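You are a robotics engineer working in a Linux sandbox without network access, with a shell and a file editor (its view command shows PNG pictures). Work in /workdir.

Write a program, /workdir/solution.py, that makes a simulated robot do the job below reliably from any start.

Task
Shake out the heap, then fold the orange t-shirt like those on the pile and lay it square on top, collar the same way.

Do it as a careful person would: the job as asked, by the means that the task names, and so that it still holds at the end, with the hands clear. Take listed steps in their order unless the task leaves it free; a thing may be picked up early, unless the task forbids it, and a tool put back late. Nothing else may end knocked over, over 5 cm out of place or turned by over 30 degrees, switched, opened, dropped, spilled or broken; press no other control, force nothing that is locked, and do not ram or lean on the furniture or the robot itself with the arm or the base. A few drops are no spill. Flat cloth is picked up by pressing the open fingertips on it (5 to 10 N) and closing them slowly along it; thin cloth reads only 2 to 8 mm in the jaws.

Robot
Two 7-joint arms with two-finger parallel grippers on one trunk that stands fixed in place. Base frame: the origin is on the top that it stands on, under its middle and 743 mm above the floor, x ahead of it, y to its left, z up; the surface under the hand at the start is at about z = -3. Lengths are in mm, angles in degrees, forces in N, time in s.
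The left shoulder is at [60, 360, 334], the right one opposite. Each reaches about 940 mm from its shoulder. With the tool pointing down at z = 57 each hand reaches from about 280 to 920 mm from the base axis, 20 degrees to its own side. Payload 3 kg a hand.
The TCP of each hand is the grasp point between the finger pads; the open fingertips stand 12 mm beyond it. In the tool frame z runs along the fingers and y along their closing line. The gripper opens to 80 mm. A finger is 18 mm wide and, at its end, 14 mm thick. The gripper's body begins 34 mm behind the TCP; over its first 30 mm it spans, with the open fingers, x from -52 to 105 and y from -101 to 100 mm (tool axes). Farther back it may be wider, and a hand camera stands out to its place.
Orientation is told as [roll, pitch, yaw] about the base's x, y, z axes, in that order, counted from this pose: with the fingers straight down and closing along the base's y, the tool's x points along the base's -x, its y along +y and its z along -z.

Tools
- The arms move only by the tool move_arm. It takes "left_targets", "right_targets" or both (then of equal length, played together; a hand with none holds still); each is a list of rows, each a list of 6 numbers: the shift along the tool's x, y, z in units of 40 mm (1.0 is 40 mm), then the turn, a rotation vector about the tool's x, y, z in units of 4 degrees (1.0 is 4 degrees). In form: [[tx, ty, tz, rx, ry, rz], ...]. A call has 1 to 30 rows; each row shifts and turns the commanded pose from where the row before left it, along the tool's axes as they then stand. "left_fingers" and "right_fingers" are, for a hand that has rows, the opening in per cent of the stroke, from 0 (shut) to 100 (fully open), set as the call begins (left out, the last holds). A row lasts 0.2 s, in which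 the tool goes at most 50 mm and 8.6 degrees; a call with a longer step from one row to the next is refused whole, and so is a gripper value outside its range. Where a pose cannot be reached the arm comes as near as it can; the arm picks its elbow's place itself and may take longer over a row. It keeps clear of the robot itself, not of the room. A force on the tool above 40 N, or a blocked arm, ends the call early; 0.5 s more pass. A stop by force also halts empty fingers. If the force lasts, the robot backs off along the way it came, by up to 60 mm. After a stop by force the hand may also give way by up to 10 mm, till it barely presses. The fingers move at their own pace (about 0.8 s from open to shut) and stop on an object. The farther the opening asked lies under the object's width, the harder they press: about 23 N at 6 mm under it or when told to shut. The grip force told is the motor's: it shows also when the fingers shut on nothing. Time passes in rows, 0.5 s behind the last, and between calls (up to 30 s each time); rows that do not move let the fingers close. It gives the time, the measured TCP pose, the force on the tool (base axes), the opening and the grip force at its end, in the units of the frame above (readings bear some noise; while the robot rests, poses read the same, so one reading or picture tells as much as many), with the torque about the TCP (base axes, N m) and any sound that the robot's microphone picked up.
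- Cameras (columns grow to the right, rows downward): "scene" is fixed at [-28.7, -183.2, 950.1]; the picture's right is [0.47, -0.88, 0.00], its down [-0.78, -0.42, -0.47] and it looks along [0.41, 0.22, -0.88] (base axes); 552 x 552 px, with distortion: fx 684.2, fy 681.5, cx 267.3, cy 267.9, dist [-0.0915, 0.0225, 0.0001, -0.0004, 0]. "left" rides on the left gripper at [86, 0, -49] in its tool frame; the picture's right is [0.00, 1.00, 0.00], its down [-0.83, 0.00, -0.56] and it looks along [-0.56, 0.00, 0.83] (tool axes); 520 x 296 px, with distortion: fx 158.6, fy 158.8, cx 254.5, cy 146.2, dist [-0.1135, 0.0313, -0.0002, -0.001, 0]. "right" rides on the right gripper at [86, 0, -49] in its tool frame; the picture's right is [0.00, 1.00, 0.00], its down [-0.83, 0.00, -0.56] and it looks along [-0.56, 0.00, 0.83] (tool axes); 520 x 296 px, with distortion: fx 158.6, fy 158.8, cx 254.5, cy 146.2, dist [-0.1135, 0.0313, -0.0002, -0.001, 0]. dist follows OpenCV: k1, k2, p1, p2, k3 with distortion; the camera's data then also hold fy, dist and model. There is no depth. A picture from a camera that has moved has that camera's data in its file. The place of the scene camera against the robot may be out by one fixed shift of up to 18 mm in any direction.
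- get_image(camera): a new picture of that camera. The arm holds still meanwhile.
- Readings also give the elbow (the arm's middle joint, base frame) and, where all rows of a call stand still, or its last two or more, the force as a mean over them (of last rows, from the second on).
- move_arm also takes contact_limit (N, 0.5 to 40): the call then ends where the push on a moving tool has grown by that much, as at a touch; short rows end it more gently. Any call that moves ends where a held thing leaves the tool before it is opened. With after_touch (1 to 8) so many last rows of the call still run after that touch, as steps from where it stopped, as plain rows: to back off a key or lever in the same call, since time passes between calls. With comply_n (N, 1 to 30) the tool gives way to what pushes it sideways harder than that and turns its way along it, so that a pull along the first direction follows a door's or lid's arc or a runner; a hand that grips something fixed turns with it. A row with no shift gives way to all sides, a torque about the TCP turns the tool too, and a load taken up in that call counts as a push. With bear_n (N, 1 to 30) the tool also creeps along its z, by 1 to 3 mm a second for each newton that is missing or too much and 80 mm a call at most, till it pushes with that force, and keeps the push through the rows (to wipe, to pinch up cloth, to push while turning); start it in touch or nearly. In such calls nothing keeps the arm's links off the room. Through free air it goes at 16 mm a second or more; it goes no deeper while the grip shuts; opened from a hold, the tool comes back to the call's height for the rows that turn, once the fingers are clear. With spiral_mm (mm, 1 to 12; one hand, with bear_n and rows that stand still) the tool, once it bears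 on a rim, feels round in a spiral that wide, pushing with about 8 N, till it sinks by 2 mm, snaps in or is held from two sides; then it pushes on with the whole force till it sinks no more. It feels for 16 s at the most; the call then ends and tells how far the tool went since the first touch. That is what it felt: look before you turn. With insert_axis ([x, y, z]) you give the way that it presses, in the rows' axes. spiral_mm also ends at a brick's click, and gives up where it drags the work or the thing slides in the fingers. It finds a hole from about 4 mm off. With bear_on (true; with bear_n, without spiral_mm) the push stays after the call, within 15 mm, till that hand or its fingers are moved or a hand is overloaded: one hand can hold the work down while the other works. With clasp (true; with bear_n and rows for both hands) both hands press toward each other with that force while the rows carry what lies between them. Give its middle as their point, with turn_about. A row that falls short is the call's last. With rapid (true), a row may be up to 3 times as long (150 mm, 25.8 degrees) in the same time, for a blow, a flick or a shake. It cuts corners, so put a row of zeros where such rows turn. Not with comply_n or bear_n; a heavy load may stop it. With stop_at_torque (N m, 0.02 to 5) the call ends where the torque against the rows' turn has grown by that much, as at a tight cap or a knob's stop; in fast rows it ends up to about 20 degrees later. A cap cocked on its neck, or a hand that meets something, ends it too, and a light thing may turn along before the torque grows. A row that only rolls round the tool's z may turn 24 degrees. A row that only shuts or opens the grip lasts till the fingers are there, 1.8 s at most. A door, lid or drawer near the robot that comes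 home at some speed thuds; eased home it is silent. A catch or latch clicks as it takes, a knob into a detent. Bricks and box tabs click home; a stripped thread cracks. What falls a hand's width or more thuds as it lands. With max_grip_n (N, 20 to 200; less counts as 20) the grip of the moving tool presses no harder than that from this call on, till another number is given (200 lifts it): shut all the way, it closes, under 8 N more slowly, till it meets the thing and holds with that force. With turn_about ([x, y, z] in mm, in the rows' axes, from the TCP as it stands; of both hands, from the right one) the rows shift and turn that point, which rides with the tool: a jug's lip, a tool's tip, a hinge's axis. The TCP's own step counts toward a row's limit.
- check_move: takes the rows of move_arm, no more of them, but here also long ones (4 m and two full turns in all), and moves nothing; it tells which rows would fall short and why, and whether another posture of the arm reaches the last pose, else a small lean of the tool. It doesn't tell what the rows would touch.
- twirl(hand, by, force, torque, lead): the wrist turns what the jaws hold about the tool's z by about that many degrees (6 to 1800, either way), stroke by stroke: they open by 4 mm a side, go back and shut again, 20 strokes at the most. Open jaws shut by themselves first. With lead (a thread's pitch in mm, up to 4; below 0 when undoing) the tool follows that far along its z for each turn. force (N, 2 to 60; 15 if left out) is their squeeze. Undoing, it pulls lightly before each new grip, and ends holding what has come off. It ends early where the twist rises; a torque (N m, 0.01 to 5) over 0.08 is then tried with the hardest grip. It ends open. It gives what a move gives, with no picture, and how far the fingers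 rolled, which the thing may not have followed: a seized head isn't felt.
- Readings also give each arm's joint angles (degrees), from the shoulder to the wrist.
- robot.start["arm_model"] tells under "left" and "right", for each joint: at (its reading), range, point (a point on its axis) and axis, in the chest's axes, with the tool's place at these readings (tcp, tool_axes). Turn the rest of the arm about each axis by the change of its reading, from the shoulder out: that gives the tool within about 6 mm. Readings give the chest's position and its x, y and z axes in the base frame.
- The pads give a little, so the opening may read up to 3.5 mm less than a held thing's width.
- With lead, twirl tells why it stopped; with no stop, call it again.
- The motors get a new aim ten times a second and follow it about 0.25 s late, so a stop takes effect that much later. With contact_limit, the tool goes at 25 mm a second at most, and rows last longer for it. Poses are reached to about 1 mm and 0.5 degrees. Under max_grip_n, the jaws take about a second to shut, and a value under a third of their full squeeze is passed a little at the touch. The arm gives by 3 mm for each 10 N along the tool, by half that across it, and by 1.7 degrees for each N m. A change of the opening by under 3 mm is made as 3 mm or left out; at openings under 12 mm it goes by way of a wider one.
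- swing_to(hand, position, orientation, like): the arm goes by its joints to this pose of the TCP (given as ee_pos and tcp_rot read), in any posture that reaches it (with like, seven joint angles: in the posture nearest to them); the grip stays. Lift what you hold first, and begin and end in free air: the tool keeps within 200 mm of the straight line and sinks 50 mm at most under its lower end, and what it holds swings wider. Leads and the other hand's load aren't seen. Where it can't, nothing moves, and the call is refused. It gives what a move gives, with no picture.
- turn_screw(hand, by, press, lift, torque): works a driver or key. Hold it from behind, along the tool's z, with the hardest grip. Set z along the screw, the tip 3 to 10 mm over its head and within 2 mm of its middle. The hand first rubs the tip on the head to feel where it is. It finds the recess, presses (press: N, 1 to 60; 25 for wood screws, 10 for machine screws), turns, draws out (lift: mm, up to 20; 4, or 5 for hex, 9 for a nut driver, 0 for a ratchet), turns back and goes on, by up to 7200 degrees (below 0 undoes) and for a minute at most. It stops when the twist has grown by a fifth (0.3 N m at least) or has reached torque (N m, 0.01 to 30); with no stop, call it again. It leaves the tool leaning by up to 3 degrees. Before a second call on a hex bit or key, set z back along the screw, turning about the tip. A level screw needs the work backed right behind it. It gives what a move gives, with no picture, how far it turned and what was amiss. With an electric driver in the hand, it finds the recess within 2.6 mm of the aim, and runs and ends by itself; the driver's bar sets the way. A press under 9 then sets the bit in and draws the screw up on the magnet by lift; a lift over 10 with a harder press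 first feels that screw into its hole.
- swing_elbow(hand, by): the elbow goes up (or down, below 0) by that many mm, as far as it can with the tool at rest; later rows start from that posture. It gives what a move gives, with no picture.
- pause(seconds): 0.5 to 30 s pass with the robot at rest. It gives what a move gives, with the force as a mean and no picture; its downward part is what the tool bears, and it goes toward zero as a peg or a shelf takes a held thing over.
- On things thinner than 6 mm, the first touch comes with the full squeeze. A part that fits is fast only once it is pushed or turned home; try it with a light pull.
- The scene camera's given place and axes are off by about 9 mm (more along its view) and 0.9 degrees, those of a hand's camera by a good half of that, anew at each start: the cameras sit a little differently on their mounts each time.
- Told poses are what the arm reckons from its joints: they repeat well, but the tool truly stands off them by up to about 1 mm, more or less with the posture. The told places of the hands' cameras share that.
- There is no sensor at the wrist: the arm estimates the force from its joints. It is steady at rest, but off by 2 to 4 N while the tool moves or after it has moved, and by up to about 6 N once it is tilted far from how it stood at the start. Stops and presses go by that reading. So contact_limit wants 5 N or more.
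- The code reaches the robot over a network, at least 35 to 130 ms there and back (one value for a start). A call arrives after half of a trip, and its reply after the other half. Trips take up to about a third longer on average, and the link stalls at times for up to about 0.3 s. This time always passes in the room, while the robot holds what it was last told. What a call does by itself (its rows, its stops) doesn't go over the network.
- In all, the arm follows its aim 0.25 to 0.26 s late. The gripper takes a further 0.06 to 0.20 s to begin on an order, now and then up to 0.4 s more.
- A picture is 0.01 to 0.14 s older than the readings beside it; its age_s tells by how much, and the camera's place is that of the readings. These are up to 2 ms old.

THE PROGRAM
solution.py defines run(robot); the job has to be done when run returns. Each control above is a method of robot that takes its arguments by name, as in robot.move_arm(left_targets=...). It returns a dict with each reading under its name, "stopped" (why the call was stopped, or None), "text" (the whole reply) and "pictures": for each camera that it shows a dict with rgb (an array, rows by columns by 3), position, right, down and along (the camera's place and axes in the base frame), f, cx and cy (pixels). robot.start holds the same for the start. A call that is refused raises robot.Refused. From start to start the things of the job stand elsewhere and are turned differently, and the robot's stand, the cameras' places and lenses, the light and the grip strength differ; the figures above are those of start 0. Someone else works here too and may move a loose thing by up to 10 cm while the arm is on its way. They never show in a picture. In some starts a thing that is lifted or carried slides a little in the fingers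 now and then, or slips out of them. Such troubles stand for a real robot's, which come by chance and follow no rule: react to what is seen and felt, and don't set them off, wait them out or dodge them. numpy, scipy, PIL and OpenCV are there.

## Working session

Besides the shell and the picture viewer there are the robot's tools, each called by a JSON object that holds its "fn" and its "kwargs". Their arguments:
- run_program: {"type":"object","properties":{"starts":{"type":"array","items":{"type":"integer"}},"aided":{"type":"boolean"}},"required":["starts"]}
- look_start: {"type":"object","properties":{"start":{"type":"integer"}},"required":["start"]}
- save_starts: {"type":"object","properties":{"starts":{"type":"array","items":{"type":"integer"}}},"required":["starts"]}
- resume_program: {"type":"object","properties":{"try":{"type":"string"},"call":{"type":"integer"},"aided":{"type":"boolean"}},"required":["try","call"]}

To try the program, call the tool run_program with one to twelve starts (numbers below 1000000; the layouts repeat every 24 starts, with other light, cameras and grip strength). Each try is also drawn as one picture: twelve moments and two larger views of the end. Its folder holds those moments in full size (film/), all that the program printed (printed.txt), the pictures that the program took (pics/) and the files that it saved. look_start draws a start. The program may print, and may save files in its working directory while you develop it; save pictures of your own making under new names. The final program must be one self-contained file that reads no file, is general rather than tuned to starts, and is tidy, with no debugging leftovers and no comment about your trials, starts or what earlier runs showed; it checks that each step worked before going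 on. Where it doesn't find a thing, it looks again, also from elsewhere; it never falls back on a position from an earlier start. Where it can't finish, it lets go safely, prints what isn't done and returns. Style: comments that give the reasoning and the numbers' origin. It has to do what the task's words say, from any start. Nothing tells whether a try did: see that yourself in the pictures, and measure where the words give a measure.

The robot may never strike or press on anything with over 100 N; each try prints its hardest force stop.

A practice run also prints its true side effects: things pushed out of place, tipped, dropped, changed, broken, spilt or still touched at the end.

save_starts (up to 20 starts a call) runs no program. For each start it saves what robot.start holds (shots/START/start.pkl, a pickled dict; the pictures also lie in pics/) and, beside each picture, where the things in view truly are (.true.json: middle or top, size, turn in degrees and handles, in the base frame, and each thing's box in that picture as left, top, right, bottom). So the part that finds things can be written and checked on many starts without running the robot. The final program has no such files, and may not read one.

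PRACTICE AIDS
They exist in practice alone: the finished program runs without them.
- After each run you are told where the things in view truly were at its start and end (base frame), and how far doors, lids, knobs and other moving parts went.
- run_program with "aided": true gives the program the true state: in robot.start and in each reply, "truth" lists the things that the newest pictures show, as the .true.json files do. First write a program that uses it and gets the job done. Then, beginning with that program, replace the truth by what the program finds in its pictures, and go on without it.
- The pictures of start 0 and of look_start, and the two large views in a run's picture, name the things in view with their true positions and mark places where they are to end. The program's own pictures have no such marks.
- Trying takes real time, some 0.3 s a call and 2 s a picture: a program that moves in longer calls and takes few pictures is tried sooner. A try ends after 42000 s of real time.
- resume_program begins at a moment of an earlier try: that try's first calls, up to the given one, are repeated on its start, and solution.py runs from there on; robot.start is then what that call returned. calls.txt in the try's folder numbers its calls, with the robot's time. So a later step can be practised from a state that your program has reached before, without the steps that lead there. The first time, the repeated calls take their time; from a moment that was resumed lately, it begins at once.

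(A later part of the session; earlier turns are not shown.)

```bash
cd /workdir && for s in 170 211 192 237 231 274 269; do echo == $s; python3 - <<EOF
import pickle,glob
for f in sorted(glob.glob('runs/042_start$s/look*.pkl')):
    d=pickle.load(open(f,'rb'))
    if len(d['views'])>4 or len(d['views'])==1: print(f[-6:-4],len(d['views']),end=' | ')
print()
EOF
grep QUAD runs/042_start$s/log.txt | cut -c1-150; done; cat dev/tile.py dev/ends.py
```

```text
== 170
15 1 | 16 9 | 17 9 | 18 1 | 19 10 | 20 10 | 21 10 | 
[2766s] QUAD [[25.0, 578.0], [54.0, 383.0], [235.0, 604.0], [276.0, 431.0]] neck [260.8 517.4] pile (array([ 1.8, -1.3]), 0.09511656658608558)
[3164s] QUAD [[-96.0, 108.0], [-96.0, -88.0], [121.0, 106.0], [129.0, -90.0]] neck [127.5   4. ] pile (array([ 1.5, -1.6]), 0.07044743719831104)
[3295s] QUAD [[-115.0, 99.0], [-98.0, -94.0], [95.0, 121.0], [114.0, -88.0]] neck [114.8  21.4] pile (array([ 1.5, -1.6]), 0.07044743719831104)
[3451s] QUAD [[-121.0, 97.0], [-114.0, -94.0], [94.0, 107.0], [100.0, -97.0]] neck [104.2   4.5] pile (array([ 1.5, -1.6]), 0.07044743719831104)
== 211
11 1 | 12 9 | 13 9 | 14 10 | 
[2734s] QUAD [[-109.0, 98.0], [-120.0, -104.0], [119.0, 102.0], [101.0, -107.0]] neck [101.5   0.8] pile (array([1. , 0.1]), -0.03353462431158505)
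== 192
24 1 | 25 9 | 26 9 | 27 1 | 28 10 | 
[4115s] QUAD [[-206.0, 600.0], [-332.0, 460.0], [-51.0, 461.0], [-163.0, 326.0]] neck [-108.3  394.1] pile (array([1.1, 0.4]), 0.3190275194509411)
[4463s] QUAD [[-116.0, 88.0], [-118.0, -96.0], [97.0, 99.0], [83.0, -144.0]] neck [103.5 -25. ] pile (array([1. , 0.2]), 0.2823671319428911)
== 237
14 1 | 15 9 | 16 7 | 17 9 | 18 9 | 19 9 | 
[3165s] QUAD [[-109.0, 52.0], [-112.0, -97.0], [77.0, 105.0], [99.0, -141.0]] neck [ 94.9 -12.9] pile (array([-0.5,  0.4]), 0.5823596868536924)
[3309s] QUAD [[-109.0, 102.0], [-128.0, -84.0], [78.0, 107.0], [91.0, -144.0]] neck [ 81.5 -10.8] pile (array([-1.4,  0.8]), 0.5823596868536924)
[3490s] QUAD [[-119.0, 89.0], [-125.0, -94.0], [72.0, 107.0], [91.0, -142.0]] neck [ 80.6 -10.4] pile (array([-0.5,  0.4]), 0.5823596868536924)
== 231
24 9 | 25 9 | 26 1 | 27 1 | 28 10 | 29 10 | 30 10 | 
[4252s] QUAD [[566.0, 615.0], [562.0, 425.0], [750.0, 608.0], [718.0, 399.0]] neck [703.7 507.2] pile (array([-0.5,  1. ]), 0.0038107976545234123)
[4762s] QUAD [[60.0, 57.0], [133.0, -110.0], [171.0, 120.0], [222.0, -114.0]] neck [180.6 -15.7] pile (array([ 0.9, -3.2]), -11.750023347120589)
[4951s] QUAD [[-87.0, 79.0], [-70.0, -95.0], [126.0, 121.0], [167.0, -113.0]] neck [141.4 -20.6] pile (array([-15.3,  -0.6]), -1.0)
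[5099s] QUAD [[-81.0, 88.0], [-111.0, -93.0], [131.0, 109.0], [113.0, -152.0]] neck [141.9 -44. ] pile (array([-2.2, -0.3]), -1.0)
[5290s] QUAD [[-124.0, 89.0], [-103.0, -100.0], [113.0, 120.0], [120.0, -138.0]] neck [139.8 -25.7] pile (array([-2.2, -0.3]), -1.0)
== 274
11 1 | 12 9 | 13 9 | 14 10 | 15 10 | 16 10 | 17 10 | 
[2725s] QUAD [[-113.0, 83.0], [-127.0, -104.0], [99.0, 88.0], [70.0, -133.0]] neck [ 97.  -41.5] pile (array([2.8, 2.4]), 0.3704939607744393)
[2913s] QUAD [[-120.0, 96.0], [-143.0, -85.0], [86.0, 101.0], [85.0, -108.0]] neck [ 87.2 -32.8] pile (array([2.8, 2.4]), 0.3704939607744393)
[3091s] QUAD [[-122.0, 90.0], [-136.0, -90.0], [85.0, 102.0], [91.0, -103.0]] neck [ 86.7 -33.6] pile (array([2.8, 2.4]), 0.3704939607744393)
[3247s] QUAD [[-125.0, 85.0], [-132.0, -97.0], [82.0, 103.0], [91.0, -103.0]] neck [ 86.1 -34.5] pile (array([2.8, 2.4]), 0.3704939607744393)
== 269
11 1 | 12 9 | 13 9 | 14 1 | 15 9 | 16 10 | 17 10 | 18 10 | 
[2245s] QUAD [[436.0, 579.0], [425.0, 389.0], [658.0, 567.0], [646.0, 379.0]] neck [649.9 465.9] pile (array([-0.1, -0.9]), 0.26113854463028474)
[2949s] QUAD [[12.0, 66.0], [3.0, -79.0], [213.0, 103.0], [197.0, -123.0]] neck [206.4  -7.5] pile (array([-0.5, -0.5]), 0.16802498211450256)
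[3273s] QUAD [[-98.0, 73.0], [-56.0, -101.0], [127.0, 132.0], [163.0, -76.0]] neck [135.1  26.9] pile (array([-6.8,  1. ]), 0.16802498211450256)
[3463s] QUAD [[-100.0, 81.0], [-103.0, -89.0], [132.0, 122.0], [137.0, -105.0]] neck [118.8  -1.1] pile (array([-6.8,  1. ]), 0.16802498211450256)
[3621s] QUAD [[-101.0, 95.0], [-103.0, -89.0], [131.0, 121.0], [137.0, -105.0]] neck [113.    3.2] pile (array([-6.8,  1. ]), 0.16802498211450256)
import sys,cv2,numpy as np,os
def tile(ims,cols,out,names=None):
    h=max(i.shape[0] for i in ims); w=max(i.shape[1] for i in ims)
    rows=(len(ims)+cols-1)//cols
    o=np.zeros((rows*h,cols*w,3),np.uint8)
    for k,i in enumerate(ims):
        if i.ndim==2: i=np.dstack([i]*3)
        i=np.ascontiguousarray(i).copy()
        if names: cv2.putText(i,str(names[k]),(3,16),0,.55,(0,0,0),3); cv2.putText(i,str(names[k]),(3,16),0,.55,(0,255,255),1)
        o[k//cols*h:k//cols*h+i.shape[0],k%cols*w:k%cols*w+i.shape[1]]=i
    cv2.imwrite(out,o,[cv2.IMWRITE_JPEG_QUALITY,92] if out.endswith('jpg') else [])
if __name__=='__main__':
    out,cols,sc=sys.argv[1],int(sys.argv[2]),float(sys.argv[3])
    fs=sys.argv[4:]
    ims=[cv2.imread(f) for f in fs]
    ims=[cv2.resize(i,None,fx=sc*296/i.shape[0],fy=sc*296/i.shape[0],interpolation=cv2.INTER_CUBIC if sc*296>i.shape[0] else cv2.INTER_AREA) for i in ims]
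    tile(ims,cols,out,[os.path.basename(f)[:-4] for f in fs])
# ends.py out cols size dir[:looks] : top-down views about the pile (at its top's height) with truth
import sys; sys.path.insert(0,'/workdir/dev')
from show import *
from judge import judge
size=int(sys.argv[3]); ims=[]; names=[]
for a in sys.argv[4:]:
    dd,_,ks=a.partition(':'); al=sorted(glob.glob(dd+'/look*.pkl'))
    for f in [al[int(k)-(int(k)>0)] for k in (ks or '-1').split(',')]:
        d=loadlook(f); P=d['pile']; R=int(os.environ.get('REACH',240)); g=Grid((R-190,0),R,2*R/size); loc=g.xy; g.xy=P.to_base(loc); im=topdown(d,g,d['z']+52)
        def px(p): return np.int32(g.index(P.to_local(np.array(p,ndmin=2)[:,:2]))[:,::-1]*16)
        T=d['truth']
        if T.get('pile'): cv2.polylines(im,[px(Frame(T['pile']['centre'][:2],T['pile']['yaw']+90).to_base(PACKET.outline))],True,(0,0,0),1,cv2.LINE_AA,4)
        else: cv2.polylines(im,[px(P.to_base(PACKET.outline))],True,(0,0,0),1,cv2.LINE_AA,4)
        if t:=T.get('shirt'):
            cv2.polylines(im,[px(t['corners'])],True,(255,255,0),1,cv2.LINE_AA,4)
            for p,col in zip(t['own_corners']+[t['neck']],[(255,0,0),(255,0,0),(0,255,0),(0,255,0),(255,0,255)]): cv2.circle(im,tuple((px(p)[0]//16).tolist()),2,col,-1)
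        ims.append(im[::-1,::-1]); names.append(f.split('start')[-1].replace('/look',':')[:-4])
tile(ims,int(sys.argv[2]),sys.argv[1],names)
```

```bash
cd /workdir && cat > dev/t30.py <<'EOF'
import sys; sys.path.insert(0,'/workdir/dev')
from show import *
ims=[]
for s,k in ((170,19),(269,15)):
    d=loadlook(f'runs/042_start{s}/look{k:02d}.pkl')
    for v in d['V'][:2]: ims.append(np.uint8(v.picture['rgb'])[...,::-1])
tile(ims,2,'view/a.jpg')
EOF
python3 dev/t30.py
```

```text
(no output)
```

View /workdir/view/a.jpg

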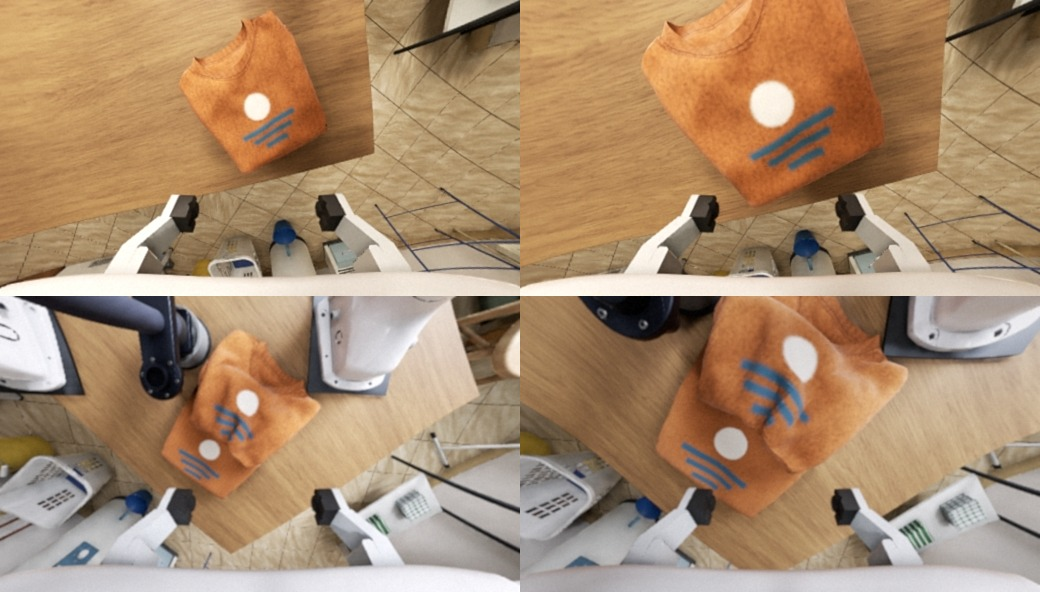

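```bash
cd /workdir && cat > dev/t31.py <<'EOF'
import sys,time; sys.path.insert(0,'/workdir/dev')
from show import *
def grain(v):
    g=v.layers['green']; ok=np.isfinite(g); g=np.log(np.nan_to_num(g,nan=100)+20)
    d=g-cv2.GaussianBlur(g,(0,0),3); d=d/np.sqrt(cv2.GaussianBlur(d*d,(0,0),4)+1e-5); v.layers['grain']=np.where(ok,d,np.nan)
def sweep(V,xy,z0,zs=np.arange(-6,110,1.5),sig=2.5):
    S=[]
    for z in zs:
        m=np.array([v.on_plane('grain',xy,z0+z) for v in V]); n=np.isfinite(m).sum(0); m=np.nan_to_num(m)
        num=m.sum(0)**2-(m*m).sum(0); den=(m*m).sum(0)*np.maximum(n-1,0)
        S.append(cv2.GaussianBlur(np.float32(num),(0,0),sig)/(cv2.GaussianBlur(np.float32(den),(0,0),sig)+1))
    S=np.array(S); return zs[S.argmax(0)],S.max(0)
if __name__=='__main__':
    ims=[];names=[]
    for a in sys.argv[1:]:
        s,k,*sel=a.split(':')
        d=loadlook(f'runs/042_start{s}/look{int(k):02d}.pkl'); V=d['V']
        for v in V: grain(v)
        g=Grid((30,0),220,2); P=d['pile']; xy=P.to_base(g.xy); t=time.time()
        h,c=sweep([V[int(i)] for i in sel[0]] if sel else V[1:],xy,d['z']); print(time.time()-t,np.percentile(c,[10,50,90]))
        loc=g.xy; g.xy=xy; im=topdown(dict(d,V=V[:1]),g,d['z']+55)
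        hm=cv2.applyColorMap(np.uint8(np.clip(h/100,0,1)*255),cv2.COLORMAP_TURBO); hm[c<0.25]=0
        for i in (im,hm):
            i=cv2.resize(i,None,fx=1.3,fy=1.3,interpolation=cv2.INTER_NEAREST); ims.append(i[::-1,::-1]); names.append(a)
    tile(ims,4,'view/a.jpg',names)
EOF
python3 dev/t31.py 170:19 269:15 211:14 237:17 274:14 192:28
```

```text
1.4772400856018066 [0.06128298 0.59055495 0.84393197]
1.19753098487854 [0.17538452 0.59693551 0.84978521]
1.2977242469787598 [0.07958502 0.62519562 0.88114607]
1.1506459712982178 [1.57565388e-04 4.46899831e-01 7.65896499e-01]
1.3477704524993896 [0.13138096 0.61436212 0.836474  ]
1.281280517578125 [0.00607574 0.64017081 0.88295907]
```

View /workdir/view/a.jpg

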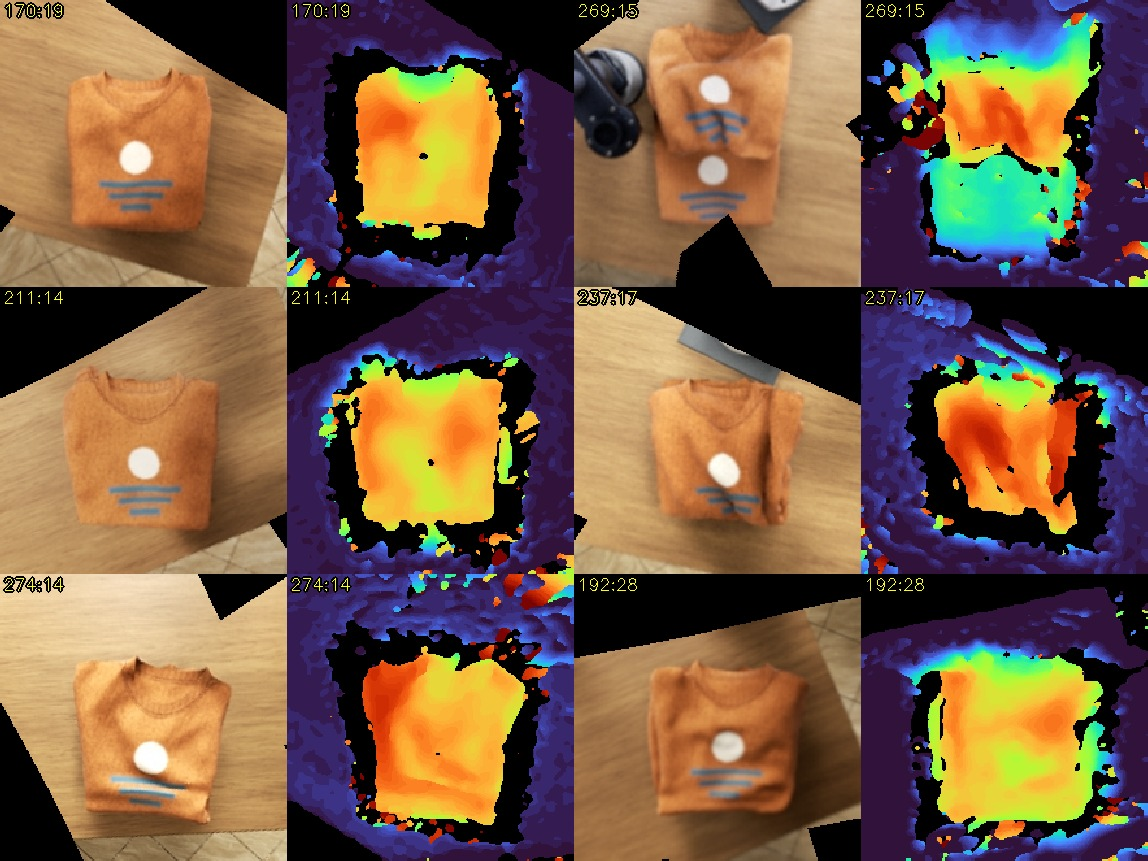

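```bash
cd /workdir && cat > dev/t32.py <<'EOF'
import sys,time; sys.path.insert(0,'/workdir/dev')
from t31 import *
ims=[];names=[]
for a in sys.argv[1:]:
    s,k,*sel=a.split(':')
    d=loadlook(f'runs/042_start{s}/look{int(k):02d}.pkl'); V=d['V']
    for v in V: grain(v)
    t=d['truth']['shirt']; q=np.array(t['corners'])[:,:2]; m=q.mean(0); P=d['pile'] if sel else Frame(m,angle_of(t['neck'][:2]-m))
    g=Grid((0,0),150,2); xy=P.to_base(g.xy)
    h,c=sweep(V,xy,d['z']); print(a,P.to_local(q).round().tolist(),P.to_local(t['neck'][:2]).round(),P.to_local(np.array(t['own_corners'])[:,:2]).round().tolist(),t['top_z']-d['z'])
    g.xy=xy; im=topdown(dict(d,V=V[:1]),g,d['z']+(40 if sel else 25))
    hm=cv2.applyColorMap(np.uint8(np.clip(h/60,0,1)*255),cv2.COLORMAP_TURBO); hm[c<0.25]=0
    for i in (im,hm):
        i=cv2.resize(i,None,fx=1.3,fy=1.3,interpolation=cv2.INTER_NEAREST); ims.append(i[::-1,::-1]); names.append(a)
tile(ims,6,'view/a.jpg',names)
EOF
python3 dev/t32.py 170:16 211:12 192:25 237:15 231:24 274:12 269:12 170:17:p 211:13:p
```

```text
170:16 [[116.0, -87.0], [102.0, 87.0], [-109.0, 98.0], [-110.0, -99.0]] [118.  -0.] [[77.0, 20.0], [91.0, -37.0], [16.0, 32.0], [-19.0, 74.0]] 43.9
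211:12 [[106.0, -92.0], [118.0, 92.0], [-106.0, 101.0], [-118.0, -101.0]] [103.   0.] [[114.0, 27.0], [91.0, -21.0], [-5.0, -70.0], [-48.0, -4.0]] 37.6
192:25 [[111.0, -84.0], [102.0, 92.0], [-107.0, 91.0], [-106.0, -100.0]] [104.   0.] [[96.0, 17.0], [98.0, -30.0], [-5.0, -53.0], [27.0, -33.0]] 46.5
237:15 [[119.0, 79.0], [-109.0, 106.0], [-121.0, -84.0], [111.0, -101.0]] [106.  -0.] [[104.0, -1.0], [104.0, -43.0], [-18.0, -53.0], [2.0, -41.0]] 36.9
231:24 [[95.0, 102.0], [-108.0, 87.0], [-95.0, -110.0], [108.0, -79.0]] [111.   0.] [[105.0, 21.0], [93.0, -25.0], [-31.0, -88.0], [22.0, -66.0]] 38.0
274:12 [[116.0, -87.0], [103.0, 95.0], [-112.0, 89.0], [-106.0, -97.0]] [111.  -0.] [[108.0, 1.0], [109.0, -37.0], [-8.0, 1.0], [-52.0, 60.0]] 38.7
269:12 [[104.0, 102.0], [-116.0, 87.0], [-105.0, -103.0], [116.0, -85.0]] [111.  -0.] [[113.0, 20.0], [115.0, -44.0], [-39.0, -6.0], [5.0, -35.0]] 39.8
170:17:p [[127.0, 590.0], [-9.0, 480.0], [100.0, 299.0], [264.0, 409.0]] [ 54. 542.] [[60.0, 497.0], [100.0, 541.0], [85.0, 440.0], [69.0, 387.0]] 43.9
211:13:p [[-300.0, 663.0], [-465.0, 579.0], [-358.0, 382.0], [-179.0, 475.0]] [-378.  614.] [[-406.0, 609.0], [-354.0, 614.0], [-263.0, 556.0], [-298.0, 485.0]] 37.6
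```

View /workdir/view/a.jpg

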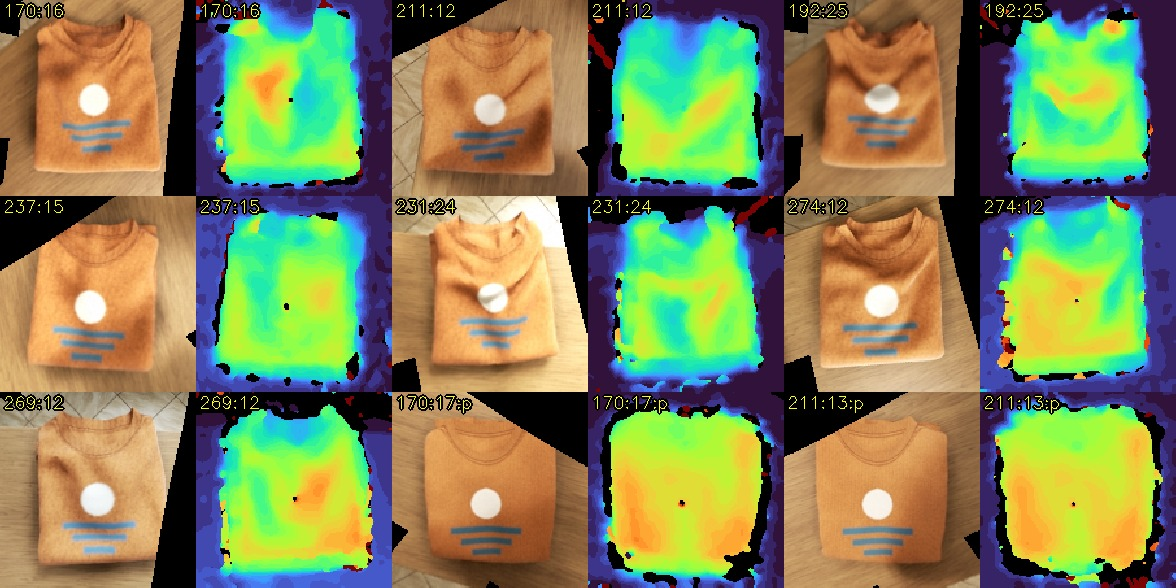

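```bash
cd /workdir && cat > dev/t33.py <<'EOF'
import sys,re,pickle,glob; sys.path.insert(0,'/workdir/dev')
from sol import *
for dd in sorted(glob.glob('runs/038_*')+glob.glob('runs/041_*')+glob.glob('runs/042_*')):
    T=open(dd+'/log.txt').read(); parts=re.split(r'LOOK (\d+)',T)
    for i in range(2,len(parts)-1,2):
        what=[w for w in ('carry>pinch','drag>pinch','pull>pinch') if w in parts[i]]
        if not what or 'TUG' in parts[i]: continue
        o=[]
        for k in (parts[i-1],parts[i+1]):
            d=pickle.load(open(f'{dd}/look{int(k):02d}.pkl','rb')); t=d['truth'].get('shirt'); p=d['truth']['pile']; P=Frame(p['centre'][:2],p['yaw']+90)
            if not t: o.append(None); continue
            q=np.array(t['corners'])[:,:2]; n=np.array(t['neck'][:2]); m=q.mean(0); l=Frame(m,angle_of(n-m)).to_local(q); q=q[[(l@e).argmax() for e in ((-1,1),(-1,-1),(1,1),(1,-1))]]
            o.append((norm(q[0]-q[1]),norm(q[2]-q[3]),norm(n-q[:2].mean(0)),P,P.to_local(q[:2].mean(0)),P.to_local(q[2:].mean(0)),P.to_local(n)))
        if None in o: continue
        print(dd[5:],int(dd.split('start')[1])%24,what[0][:5],'fold %d>%d open %d>%d len %d>%d'%tuple(o[j][k] for k in range(3) for j in (0,1)),'from',np.int32(o[0][4]),'to',*[np.int32(v) for v in o[1][4:]],'pile',np.int32(o[0][3].offset_of(o[1][3])[0]))
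EOF
python3 dev/t33.py
```

```text
038_start31 7 carry fold 202>195 open 201>217 len 223>219 from [392 170] to [135 -86] [238  96] [249 101] pile [0 0]
038_start31 7 drag> fold 195>175 open 217>210 len 219>222 from [135 -86] to [-82 -38] [132 -47] [138 -50] pile [-25  16]
041_start49 1 carry fold 204>199 open 202>249 len 206>219 from [152 291] to [-108    4] [112  14] [110 -10] pile [0 0]
041_start55 7 drag> fold 208>203 open 213>173 len 200>191 from [183  10] to [-76   2] [136  -2] [114  -7] pile [-27   4]
041_start63 15 carry fold 211>144 open 205>243 len 212>208 from [505 439] to [-75  -8] [129 -17] [132   1] pile [0 0]
041_start63 15 drag> fold 144>169 open 243>254 len 208>222 from [-75  -8] to [-100  -27] [99 -1] [116  21] pile [0 0]
041_start63 15 drag> fold 169>147 open 254>260 len 222>215 from [-100  -27] to [-112  -17] [ 78 -16] [102  -1] pile [0 0]
041_start77 5 carry fold 214>173 open 211>236 len 219>207 from [432 588] to [-24  -6] [170  -4] [182 -16] pile [0 0]
041_start83 11 carry fold 214>164 open 185>235 len 211>219 from [ 70 611] to [-133  -28] [72 -6] [84  0] pile [0 0]
041_start89 17 carry fold 212>195 open 212>227 len 212>234 from [302 494] to [-116    0] [98 13] [116  28] pile [0 0]
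042_start170 2 carry fold 197>196 open 178>195 len 223>223 from [ 39 480] to [-96  10] [125   7] [127   4] pile [0 0]
042_start192 0 carry fold 188>183 open 175>243 len 210>221 from [-269  530] to [-116   -3] [ 90 -22] [103 -25] pile [0 0]
042_start211 19 carry fold 202>202 open 185>209 len 215>216 from [-268  428] to [-114   -2] [110  -2] [101   0] pile [0 0]
042_start231 15 carry fold 197>190 open 181>212 len 212>140 from [565 523] to [563 519] [733 503] [703 507] pile [0 0]
042_start231 15 carry fold 190>183 open 212>240 len 140>84 from [563 519] to [ 96 -26] [196   2] [180 -15] pile [0 0]
042_start231 15 pull> fold 183>175 open 240>237 len 84>220 from [ 96 -26] to [-78  -8] [146   4] [141 -20] pile [-15   0]
042_start237 21 carry fold 191>148 open 179>246 len 221>205 from [112 566] to [-110  -22] [ 88 -17] [ 94 -12] pile [0 0]
042_start269 5 carry fold 190>145 open 188>225 len 220>198 from [430 483] to [ 7 -6] [205  -9] [206  -7] pile [0 0]
042_start269 5 pull> fold 145>179 open 225>210 len 198>215 from [ 7 -6] to [-76 -13] [144  28] [135  26] pile [-6  1]
042_start269 5 pull> fold 179>169 open 210>227 len 215>220 from [-76 -13] to [-101   -4] [134   8] [118  -1] pile [0 0]
042_start274 10 carry fold 186>187 open 183>223 len 220>219 from [ 54 268] to [-120  -10] [ 84 -22] [ 97 -41] pile [0 0]
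```

```bash
cd /workdir && grep -n -E "READY|STACK|QUAD|carry|SLID" runs/042_start192/log.txt | tail -16 | cut -c1-260; grep -n -E "READY|carry" runs/042_start274/log.txt | grep -B1 carry | cut -c1-260;  sed -n 1,30p dev/sim.py; cat dev/simhook.py | head -50
```

```text
426:[3620s] SLID (array([ 161.4, -147. ]), 36.62335609626223)
438:[3632s] READY 22 ['left', 'right'] jointL@1=22 farl@6=23 jointR@0=23
484:[3831s] READY -47 ['left'] farl@6=70 jointL@6=70 pilel@0=131
492:[4109s] SLID (array([ -22.9, -102.2]), -166.68698314788656)
497:[4115s] QUAD [[-206.0, 600.0], [-332.0, 460.0], [-51.0, 461.0], [-163.0, 326.0]] neck [-108.3  394.1] pile (array([1.1, 0.4]), 0.3190275194509411)
498:[4115s] STACK (array([ 22.1, -13.4]), -39.41507889595721) (array([-182.6,  455.5]), -39.78224420606381) 556.5824918522042
514:[4133s] READY -8 ['left', 'right'] arms@5=13 farl@0=14 jointL@0=14
518:[4203s] t=881.4 carry>pinch 2 0 {'max_grip_n': 20}  l:[592.3, -227.4, 17.0, 69.5, 36.7, 5.3] F[0.7, -0.1, 3.5] w20.1 J[31 72 18 57] r:[460.8, -332.4, 12.6, 37.9, -12.6, 4.3] F[1.4, 0.3, 2.4] w20.8 J[-13  25  23 147]
521:[4320s] t=891.3 carry>bear 30 None   l:[378.9, 144.8, 328.2, 58.1, 14.6, 1.0] F[0.4, -1.9, -0.3] w4.7 J[-10 -33  34 145] r:[288.2, 1.8, 326.2, 59.3, -13.2, 3.3] F[0.6, -1.3, -1.5] w5.6 J[ 26 -30  29 149]
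522:[4346s] t=894.4 carry>bear 10 None   l:[242.7, 403.6, 318.7, 77.0, 18.2, 3.7] F[0.1, -1.4, -0.2] w4.7 J[-16 -63  -8 167] r:[206.7, 234.0, 318.5, 83.6, -16.6, 11.3] F[-0.9, -0.1, -2.8] w5.3 J[ 33   7  41 118]
524:[4400s] t=899.9 carry>bear 22 None   l:[475.0, 352.6, 89.1, 77.6, 13.1, 5.2] F[-0.1, -1.3, 0.1] w4.7 J[ -1  10   0 147] r:[437.6, 184.7, 86.7, 78.3, -13.0, 5.8] F[1.5, 0.4, -1.1] w5.3 J[ 30  39  24 108]
525:[4422s] t=901.6 bring_nearer>carry 5 None   l:[505.9, 345.3, 63.5, 77.7, 12.8, 15.1] F[-1.3, -1.4, 1.8] w4.7 J[  1  20  -1 134] r:[468.6, 177.2, 64.1, 78.0, -12.9, 15.2] F[-0.1, 0.1, -1.6] w5.6 J[22 47 29 99]
526:[4439s] t=904.8 carry>release 9 32   l:[540.1, 338.2, 117.7, 77.7, 12.4, 15.1] F[0.6, 0.4, 0.7] w31.6 J[  2  17  -2 128] r:[503.1, 170.0, 118.4, 77.5, -12.3, 15.2] F[0.0, -2.3, -1.7] w32.5 J[20 43 30 95]
527:[4443s] t=911.1 bring_nearer>carry 24 None   l:[378.7, 149.2, 328.3, 58.0, 14.5, 0.8] F[1.1, 1.1, 1.4] w31.6 J[  8 -29  17 146] r:[285.9, 1.5, 327.3, 59.5, -13.4, 3.2] F[1.6, -0.1, -0.8] w32.5 J[ 23 -32  32 149]
543:[4463s] QUAD [[-116.0, 88.0], [-118.0, -96.0], [97.0, 99.0], [83.0, -144.0]] neck [103.5 -25. ] pile (array([1. , 0.2]), 0.2823671319428911)
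544:[4463s] STACK (array([ -1.1, -13.9]), -4.80007655577856) (array([ -1.1, -13.9]), -4.80007655577856) 24.455631142277795
289:[2232s] READY -7 ['left', 'right'] piler@0=-25 pilel@9=-20 arms@0=34
293:[2312s] t=460.6 carry>pinch 2 0 {'max_grip_n': 20}  l:[368.1, 1.5, 15.1, -16.1, -20.7, -4.6] F[1.1, 1.7, -0.7] w13.9 J[ 83  36 -36 145] r:[528.8, 52.5, 15.1, 179.1, -6.2, 4.8] F[-2.2, -0.1, 6.1] w15.1 J[ 38  44   3 101]
296:[2436s] t=468.8 carry>bear 30 None   l:[468.6, 46.5, 311.2, -33.4, -16.3, -7.9] F[0.2, -0.5, -2.3] w6.5 J[ 79 -15 -42 139] r:[582.2, -29.3, 309.4, 147.4, -14.7, -4.7] F[-0.9, 0.5, 0.2] w5.6 J[ 18  15  10 102]
297:[2523s] t=475.2 carry>bear 29 None   l:[688.2, 329.4, 313.8, -147.5, -15.8, 2.6] F[-0.3, -1.1, -2.9] w6.1 J[ 127  -46 -107   87] r:[536.9, 232.9, 311.8, 33.0, -17.2, 3.3] F[-1.3, 2.4, -0.3] w4.7 J[54 30 -4 83]
299:[2603s] t=480.5 carry>bear 22 None   l:[813.8, 129.1, 88.5, -149.4, -0.9, 13.7] F[-2.1, -0.1, -1.2] w6.1 J[ 163  -72 -125   66] r:[661.8, 33.9, 87.6, 34.4, -20.0, 11.1] F[0.7, 1.9, 0.4] w4.7 J[ 23  42  10 100]
300:[2643s] t=482.7 bring_nearer>carry 8 None   l:[830.7, 104.5, 64.1, -150.5, 5.8, 21.4] F[-2.6, 0.9, 2.5] w6.1 J[ 163  -78 -124   66] r:[680.9, 6.5, 64.1, 34.6, -23.2, 26.6] F[0.4, 2.2, 0.9] w4.7 J[ 3 50 27 96]
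301:[2699s] t=487.4 carry>release 20 32   l:[850.9, 73.4, 120.4, -156.6, 19.1, 22.3] F[2.8, -1.1, -1.9] w32.2 J[ 162  -83 -109   64] r:[699.6, -22.6, 123.6, 42.1, -38.9, 32.6] F[-1.7, 0.9, 0.3] w31.7 J[-15  52  44  98]
302:[2703s] t=494.1 bring_nearer>carry 30 None   l:[577.8, 230.9, 312.6, -96.3, -15.1, -1.1] F[-0.1, -0.2, -1.0] w32.2 J[106 -55 -81 120] r:[567.3, 92.1, 313.7, 84.5, -15.7, 0.1] F[-1.1, 0.7, -0.5] w31.7 J[ 29  18  11 100]
303:[2705s] t=496.3 bring_nearer>carry 8 None   l:[510.1, 167.1, 314.2, -64.5, -15.1, -2.8] F[1.3, 0.7, -2.1] w32.2 J[ 98 -47 -72 136] r:[590.2, 7.1, 313.9, 115.9, -13.7, -1.5] F[-1.0, 2.4, 0.0] w31.7 J[ 19  16  13 101]
# offline: kinematic robot + idealised cloth, to test the planners on all layouts
import sys,os,time,pickle; sys.path.insert(0,'/workdir/dev')
from fake import Fake
import numpy as np
def go(n):
    os.makedirs(f'/tmp/f_start{n}',exist_ok=True); os.chdir(f'/tmp/f_start{n}')
    src=open('/workdir/dev/sol.py').read()+open('/workdir/dev/hook.py').read()+open('/workdir/dev/simhook.py').read()
    open('s.py','w').write(src); g={}; exec(compile(src,f'/tmp/f_start{n}/s.py','exec'),g); t=time.time(); g['run'](Fake(int(n)%24))
    return '%s %ds '%(n,time.time()-t)+' '.join(g['OUT'])
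if __name__=='__main__':
    from multiprocessing import Pool
    for r in Pool(2).imap(go,sys.argv[1:]): print(r)

TR=[]; OUT=[]; ST={}; RNG=np.random.default_rng(startno())
def print(*a): OUT.append('<'+' '.join(map(str,a)).split(':')[-1][:30]+'>') if 'is folded and lies' not in a[0] else 0
_log=log
def log(*a):
    _log(*a)
    if a[0]=='READY': OUT.append(traceback.extract_stack()[-4].name[:2]+str(a[1]))
def dump(s): pass
def _survey(self):
    to,ta,po,pa=pickle.load(open('/workdir/dev/lay.pkl','rb'))[startno()%24]
    self.table=Frame(to,ta); self.room=Room(self.table,Frame(po,pa)); self.last_seen=np.array([300.,0]); self.cameras={h:None for h in HANDS}
    import json; c=json.load(open(f'/workdir/shots/{startno()%24}/pics/000_scene.true.json'))['things'][0]['centre'][:2]
    ST.update(pts=c+Grid((0,0),90,3).xy.reshape(-1,2),front=False)
Job.survey=_survey; View=lambda *a:None; Job.check_pile=lambda *a:None
find_print=lambda v,z,g,r:g.moved(RNG.normal(size=2)*3,RNG.normal())
def _lk(self,spot,closely=False):
    self.view_closely(spot) if closely else self.view_widely(spot)
    g=Grid(self.table.origin,760,3); m=np.zeros(g.shape,bool); m[tuple(np.int32(g.index(ST['pts']).round()).T)]=1; m=~opened(~m,3)
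    ot=depth_in_box(self.table.to_local(g.xy),TABLE_SIZE); m&=ot>-5; c=Cloth(g,m,m*1.,ot); c.shows_print=lambda:ST['front']; TR.append(('c',c.edge)); pickle.dump(TR,open('tr.pkl','wb')); return c
Job.look=_lk
def pts(shape): return shape.grid.xy[shape.depth_map>0]
_see=Job.see
def _see2(self,shape,guess): ST.update(pts=guess.to_base(pts(shape)),front=False); return _see(self,shape,guess)
Job.see=_see2
_sl=Job.shake_and_lay
def _sl2(self,ways,opening):
    _sl(self,ways,opening); W=list(ways.values()); m=np.mean(W,0); f=Frame(m[-2,:2],angle_of(m[-1,:2]-m[-2,:2])); OUT[-1]={60:'T',50:'E',40:'G'}[opening]+OUT[-1][2:]
    if opening==60:
        s=Shape(np.array([[15,10],[-380,90],[-530,RNG.uniform(-60,60)],[-400,-90],[15,-10.]])); ST.update(pts=f.to_base(pts(s)),front=False); return
    if opening==50:
        a,b=np.array([[345,-250],[345,250.]]) if RNG.random()<.25 else np.array([[10,167],[350,-250.]])[::RNG.choice([1,-1])]
        if (FLAT.middle-a)@heading(angle_of(a-b)-90)>0: a,b=a*MIRROR,b*MIRROR
        ST['front']=RNG.random()<.5
    else:
        W.sort(key=lambda w:-f.to_local(w[-2,:2])[1]); P=pts(FLAT); P=P[(FLAT.depth(P)<24)&((abs(P[:,1])>120)&(abs(P[:,0]-180)>130))]
        a,b=(P[norm(ST['lie'].place(P)-w[0,:2]).argmin()] for w in W)
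        if (FLAT.middle-a)@heading(angle_of(a-b)-90)>0: a,b=a*MIRROR,b*MIRROR; ST['front']=not ST['front']
        OUT[-1]+='hds'[int(a[0]>200)+int(b[0]>200)]
    t=angle_of(a-b)-90; t=t if opening==50 or OUT[-1][-1]!='d' else 95*np.sign(wrap(t)); fr=f.moved(*Frame((a+b)/2,t).offset_of(Frame((0,0),0)))
    ST['lie']=Lie([*fr.to_base(FLAT.middle),fr.angle,t,(a-FLAT.middle)@heading(t) if opening==50 else 999]); ST['pts']=ST['lie'].place(pts(FLAT))
Job.shake_and_lay=_sl2

_gr=Job.get_ready
def get_ready(self,*a):
    w=_gr(self,*a)
    if w: TR.append(('w',w))
    return w
Job.get_ready=get_ready
def _insp(self,guess):
    self.view_closely(guess.origin); g=guess.moved(RNG.normal(size=2)*3,RNG.normal()); ST['k']=ST.get('k',0)+(misplacement(g,self.room.pile)<45)
```

```bash
cd /workdir && cat > dev/t34.py <<'EOF'
import sys,pickle; sys.path.insert(0,'/workdir/dev')
from sol import *
from tile import tile
L=pickle.load(open('dev/lay.pkl','rb')); ims=[];names=[]
for n in [1,3,4,6,10,12,13,2,8,9,19,20,21,0,7,23,5,11,14,15,16,17,18,22]:
    to,ta,po,pa=L[n]; T,P=Frame(to,ta),Frame(po,pa); g=Grid((250,0),800,10); im=np.full(g.shape+(3,),255,np.uint8)
    def f(p,c): cv2.fillPoly(im,[np.int32(g.index(p)[:,::-1]*16)],c,cv2.LINE_AA,4)
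    f(T.to_base(box(-600,600,-400,400)),(170,200,220))
    for r in ROBOT_FEET: f(r,(80,80,80))
    f(P.to_base(PACKET.outline),(0,120,255)); f(P.to_base(box(90,122,-50,50)),(0,0,120))
    ims.append(im[::-1,::-1]); names.append(n)
tile(ims,8,'view/a.jpg',names)
EOF
python3 dev/t34.py
```

```text
(no output)
```

View /workdir/view/a.jpg

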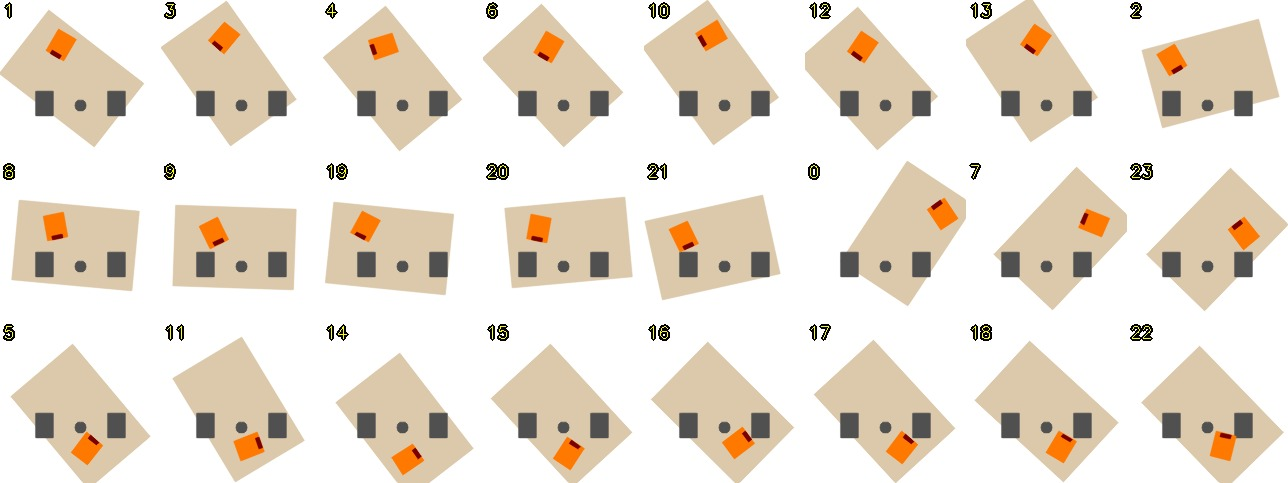

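```bash
cd /workdir && cat > dev/t35.py <<'EOF'
import sys,time; sys.path.insert(0,'/workdir/dev')
from t31 import *
ims=[];names=[]
for a in sys.argv[1:]:
    s,k=a.split(':')
    d=loadlook(f'runs/042_start{s}/look{int(k):02d}.pkl'); V=d['V']
    for v in V: grain(v)
    t=d['truth']['shirt']; q=np.array(t['corners']); n=np.array(t['neck'][:2]); m=q.mean(0)[:2]; l=Frame(m,angle_of(n-m)).to_local(q[:,:2]); q=q[[(l@e).argmax() for e in ((-1,1),(-1,-1),(1,1),(1,-1))]]
    P=Frame(q[:2,:2].mean(0),angle_of(q[0,:2]-q[1,:2])-90).moved((115,0))
    oc=np.array(t['own_corners'])
    print(a,'open',np.int32(np.c_[P.to_local(q[2:,:2]),q[2:,2:]-d['z']]).tolist(),'neck',np.int32(P.to_local(n)),'own',np.int32(np.c_[P.to_local(oc[:,:2]),oc[:,2:]-d['z']]).tolist())
    if len(V)>9 or s=='237' and k=='17':
        near=sorted(V[1:],key=lambda v:norm(v.position[:2]-P.to_base((120,-60))))[0]
        g=Grid((40,0),170,1.2); g.xy=P.to_base(g.xy); ims.append(topdown(dict(d,V=[near]),g,d['z']+60)[::-1,::-1]); names.append(a)
tile(ims,5,'view/a.jpg',names)
EOF
python3 dev/t35.py 170:16 170:19 211:12 211:14 192:25 192:28 237:15 237:17 274:12 274:14 269:12 269:15; ls runs/042_start192/film runs/042_start192 | head -30 | tr '\n' ' '
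```

```text
170:16 open [[96, 88, 10], [111, -85, 13]] neck [112   1] own [[71, 21, 18], [85, -35, 11], [10, 32, 24], [-24, 75, 11]]
170:19 open [[102, 95, 55], [110, -99, 70]] neck [108  -5] own [[95, 31, 49], [99, -76, 48], [44, 31, 68], [0, 80, 50]]
211:12 open [[108, 105, 8], [107, -79, 16]] neck [99 12] own [[108, 39, 11], [89, -9, 10], [-4, -63, 15], [-50, 0, 9]]
211:14 open [[112, 117, 46], [106, -91, 49]] neck [100  15] own [[125, 99, 46], [81, -32, 58], [18, -59, 59], [51, 10, 48]]
192:25 open [[94, 94, 1], [102, -81, 17]] neck [95  2] own [[88, 18, 12], [89, -27, 14], [-13, -49, 8], [18, -30, 18]]
192:28 open [[98, 105, 53], [85, -138, 30]] neck [105 -18] own [[98, 51, 46], [97, -111, 40], [3, -86, 57], [48, -36, 51]]
237:15 open [[114, 81, 9], [117, -98, 3]] neck [105   2] own [[104, 0, 15], [106, -41, 22], [-14, -57, 11], [5, -44, 18]]
237:17 open [[70, 130, 52], [96, -114, 12]] neck [90 12] own [[54, 36, 68], [96, -114, 12], [30, -55, 55], [48, -3, 47]]
274:12 open [[100, 92, 3], [107, -90, 16]] neck [105  -3] own [[102, -2, 14], [101, -39, 11], [-13, 1, 24], [-55, 62, 14]]
274:14 open [[96, 115, 86], [83, -107, 60]] neck [103 -14] own [[106, 56, 49], [106, -31, 56], [22, 24, 61], [-28, 81, 52]]
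269:12 open [[105, 97, 1], [106, -90, 4]] neck [106  -4] own [[109, 15, 15], [107, -49, 9], [-43, -1, 14], [-1, -33, 27]]
269:15 open [[83, 120, 11], [81, -104, 31]] neck [83 10] own [[95, 77, 5], [83, -63, 6], [29, -34, 11], [21, -9, 20]]
runs/042_start192: calls.txt film film.png log.txt look01.pkl look02.pkl look03.pkl look04.pkl look05.pkl look06.pkl look07.pkl look08.pkl look09.pkl look10.pkl look11.pkl look12.pkl look13.pkl look14.pkl look15.pkl look16.pkl look17.pkl look18.pkl look19.pkl look20.pkl look21.pkl look22.pkl look23.pkl look24.pkl look25.pkl 
```

View /workdir/view/a.jpg

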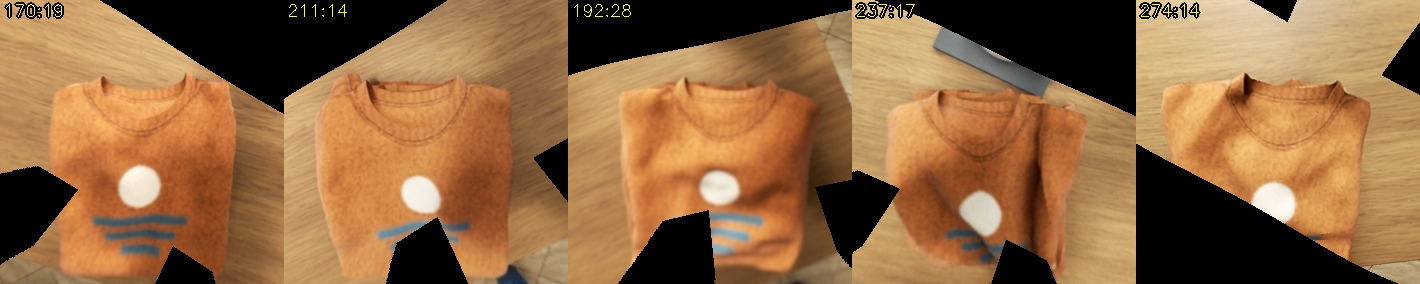

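```bash
cd /workdir
grep -n -E "FOLD|SWING|swing|eased|READY|SLID|CHECK" runs/042_start162/log.txt | awk '/FOLD/{n++} n==3' | head -24 | cut -c1-220; echo; grep -n -E "FOLD|pinch|READY|eased|touch" runs/042_start263/log.txt | awk '/FOLD/{n++} n>=3' | cut -c1-250 | head -22
```

```text
175:[1731s] FOLD [ 449.2  -72.1 -294.3] 23.700723920613143 piler@0=24 jointL@1=27 nearl@1=43
176:[1731s] eased 0 [] ['left', 'right'] [0. 0. 0.] piler@0=24 jointL@1=27 nearl@1=43
177:[1733s] swing left [348.4 346.4 124.1  65.7  20.9   4.5] 298.2 [9.0, -11.1, -13.4, 166.4, 21.1, 40.6, 43.0] None
178:[1735s] swing right [318.8  10.9 124.1  65.7   0.   -4.5] 301.3 [55.1, 6.7, 0.2, 147.2, -10.0, 25.6, -1.4] None
179:[1735s] READY 24 ['left', 'right'] piler@0=24 jointL@1=27 nearl@1=44
188:[1875s] swing left [584.6 258.4 430.    0.   20.    0. ] 319.0 [11.6, 8.7, -2.2, 90.5, 3.5, 100.6, 9.3] None
189:[1877s] swing right [584.6 -21.6 430.    0.   20.    0. ] 321.8 [26.1, 26.5, 4.7, 65.3, 8.1, 105.5, 31.6] None
194:[1880s] swing right [585.5 -27.1 430.    0.   20.    0. ] 324.8 [25.7, 26.0, 4.6, 66.2, 8.0, 105.3, 31.0] None
195:[1881s] swing left [585.5 252.9 430.    0.   20.    0. ] 325.6 [11.9, 9.2, -2.0, 89.9, 3.7, 100.9, 9.9] None

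143:[1745s] FOLD [551.  -34.6 162.1] -51.87099297316215 fingr@0=-52 nearl@3=25 jointL@3=25
144:[1747s] eased 0 [] ['left', 'right'] [0. 0. 0.] mastL@6=19 jointL@0=24 piler@6=26
148:[1754s] READY 20 ['left', 'right'] mastL@6=19 jointL@0=24 piler@6=26
150:[1784s] t=271.5 press>touch 27 None {'contact_limit': 6} stopped in row 17 (left hand): the force on the tool changed by as much as was asked; the  l:[175.1, 42.8, 16.3, -18.0, 0.0, -0.2] F[2.9, -2.0, 4.1] w80.0 J[ 69  18   0 163] r:[480.7, -56.2
151:[1803s] t=273.0 press>touch 13 None {'contact_limit': 6} stopped in row 4 (right hand): the force on the tool changed by as much as was asked; the  r:[480.9, -55.9, 15.8, 162.0, -0.1, 0.4] F[0.2, 1.0, 3.5] w79.7 J[ 35  31   0 130]
162:[1847s] FOLD [ 547.1  -77.4 -195.4] 20.982035316461886 fingr@0=21 nearl@3=23 jointL@3=23
163:[1847s] eased 0 [] ['right', 'left'] [0. 0. 0.] fingr@0=21 nearl@3=23 jointL@3=23
166:[1852s] READY 23 ['right', 'left'] fingr@0=21 nearl@3=23 jointL@3=23
167:[1855s] t=295.5 pinch>press 7 34   r:[572.7, 96.7, 23.2, 164.4, -0.1, 4.7] F[0.2, 0.3, 1.2] w47.8 J[42 51  0 87] l:[288.6, 263.8, 22.8, -15.5, 24.8, -4.7] F[1.2, -0.7, 1.1] w44.0 J[ 27  12  -4 163]
168:[1870s] t=297.5 press>touch 17 None {'contact_limit': 6} stopped in row 7 (left hand): the force on the tool changed by as much as was asked; the c r:[572.8, 97.1, 15.9, 164.7, -0.1, 4.6] F[0.0, 0.3, 0.5] w35.8 J[42 51  0 87] l:[288.8, 264.1, 16.
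169:[1880s] t=298.8 press>touch 12 None {'contact_limit': 6} stopped in row 4 (right hand): the force on the tool changed by as much as was asked; the  r:[573.0, 97.4, 14.5, 164.7, 0.0, 4.6] F[-0.5, -0.1, 1.8] w35.8 J[42 52  0 87]
170:[1892s] t=300.3 fold>pinch 2 0 {'max_grip_n': 20}  r:[570.6, 88.7, 14.6, 164.8, 0.0, 4.6] F[0.1, 1.3, 0.9] w11.8 J[42 50  0 89] l:[286.6, 255.6, 16.2, -15.5, 24.9, -4.7] F[2.4, 0.2, 0.9] w8.5 J[ 27  14  -3 163]
171:[1907s] t=301.7 pinch>stay 1 None   r:[570.5, 88.7, 14.9, 164.8, 0.0, 4.6] F[0.3, 1.5, 0.8] w3.2 J[42 50  0 89] l:[286.7, 255.4, 16.6, -15.6, 24.9, -4.7] F[2.4, 0.3, 0.7] w3.4 J[ 27  14  -3 163]
172:[1915s] t=302.5 pinch>stay 1 None   r:[570.5, 88.7, 14.8, 164.8, 0.0, 4.6] F[0.3, 1.5, 0.8] w3.2 J[42 50  0 89] l:[286.7, 255.4, 16.6, -15.6, 24.9, -4.7] F[2.5, 0.5, 0.9] w3.4 J[ 27  14  -3 163]
183:[2007s] eased -10 [  0.    0.    0.    7.8  50.6 -50.   50.3] ['right', 'left'] [37.6 27.3 52.6] pilel@9=2 piler@0=9 arms@9=14
184:[2009s] eased -23 [  0.7  -0.   -5.    7.8 139.5 -50.   57.1] ['right', 'left'] [79.9 54.3 42.5] pilel@7=1 piler@7=1 arms@9=15
185:[2012s] eased -41 [ -2.6  10.8 -31.7   2.6 169.4 -39.7  59.3] ['right', 'left'] [80.  53.  61.7] piler@8=-8 pilel@9=4 jointR@9=11
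186:[2013s] eased -5 [  0.    0.    0.  117.9   7.5  -0.1  78.1] ['right', 'left'] [ 3.5 11.6 19.1] piler@0=9 arms@7=12 jointR@0=15
193:[2020s] FOLD [ 543.9  -90.5 -196.4] -33.846527099609375 arms@1=-43 mastR@1=-34 fingr@0=-14
194:[2022s] eased 0 [] ['left', 'right'] [0. 0. 0.] mastL@0=32 jointL@0=45 piler@0=46
197:[2029s] READY 16 ['left', 'right'] mastL@0=32 jointL@0=45 piler@0=46
199:[2067s] t=346.2 press>touch 27 None {'contact_limit': 6} stopped in row 17 (right hand): the force on the tool changed by as much as was asked; the l:[169.1, 18.4, 16.9, -16.5, 0.0, 0.2] F[-0.6, 0.3, 3.2] w80.0 J[ 71  18   0 159] r:[478.1, -70.6,
```

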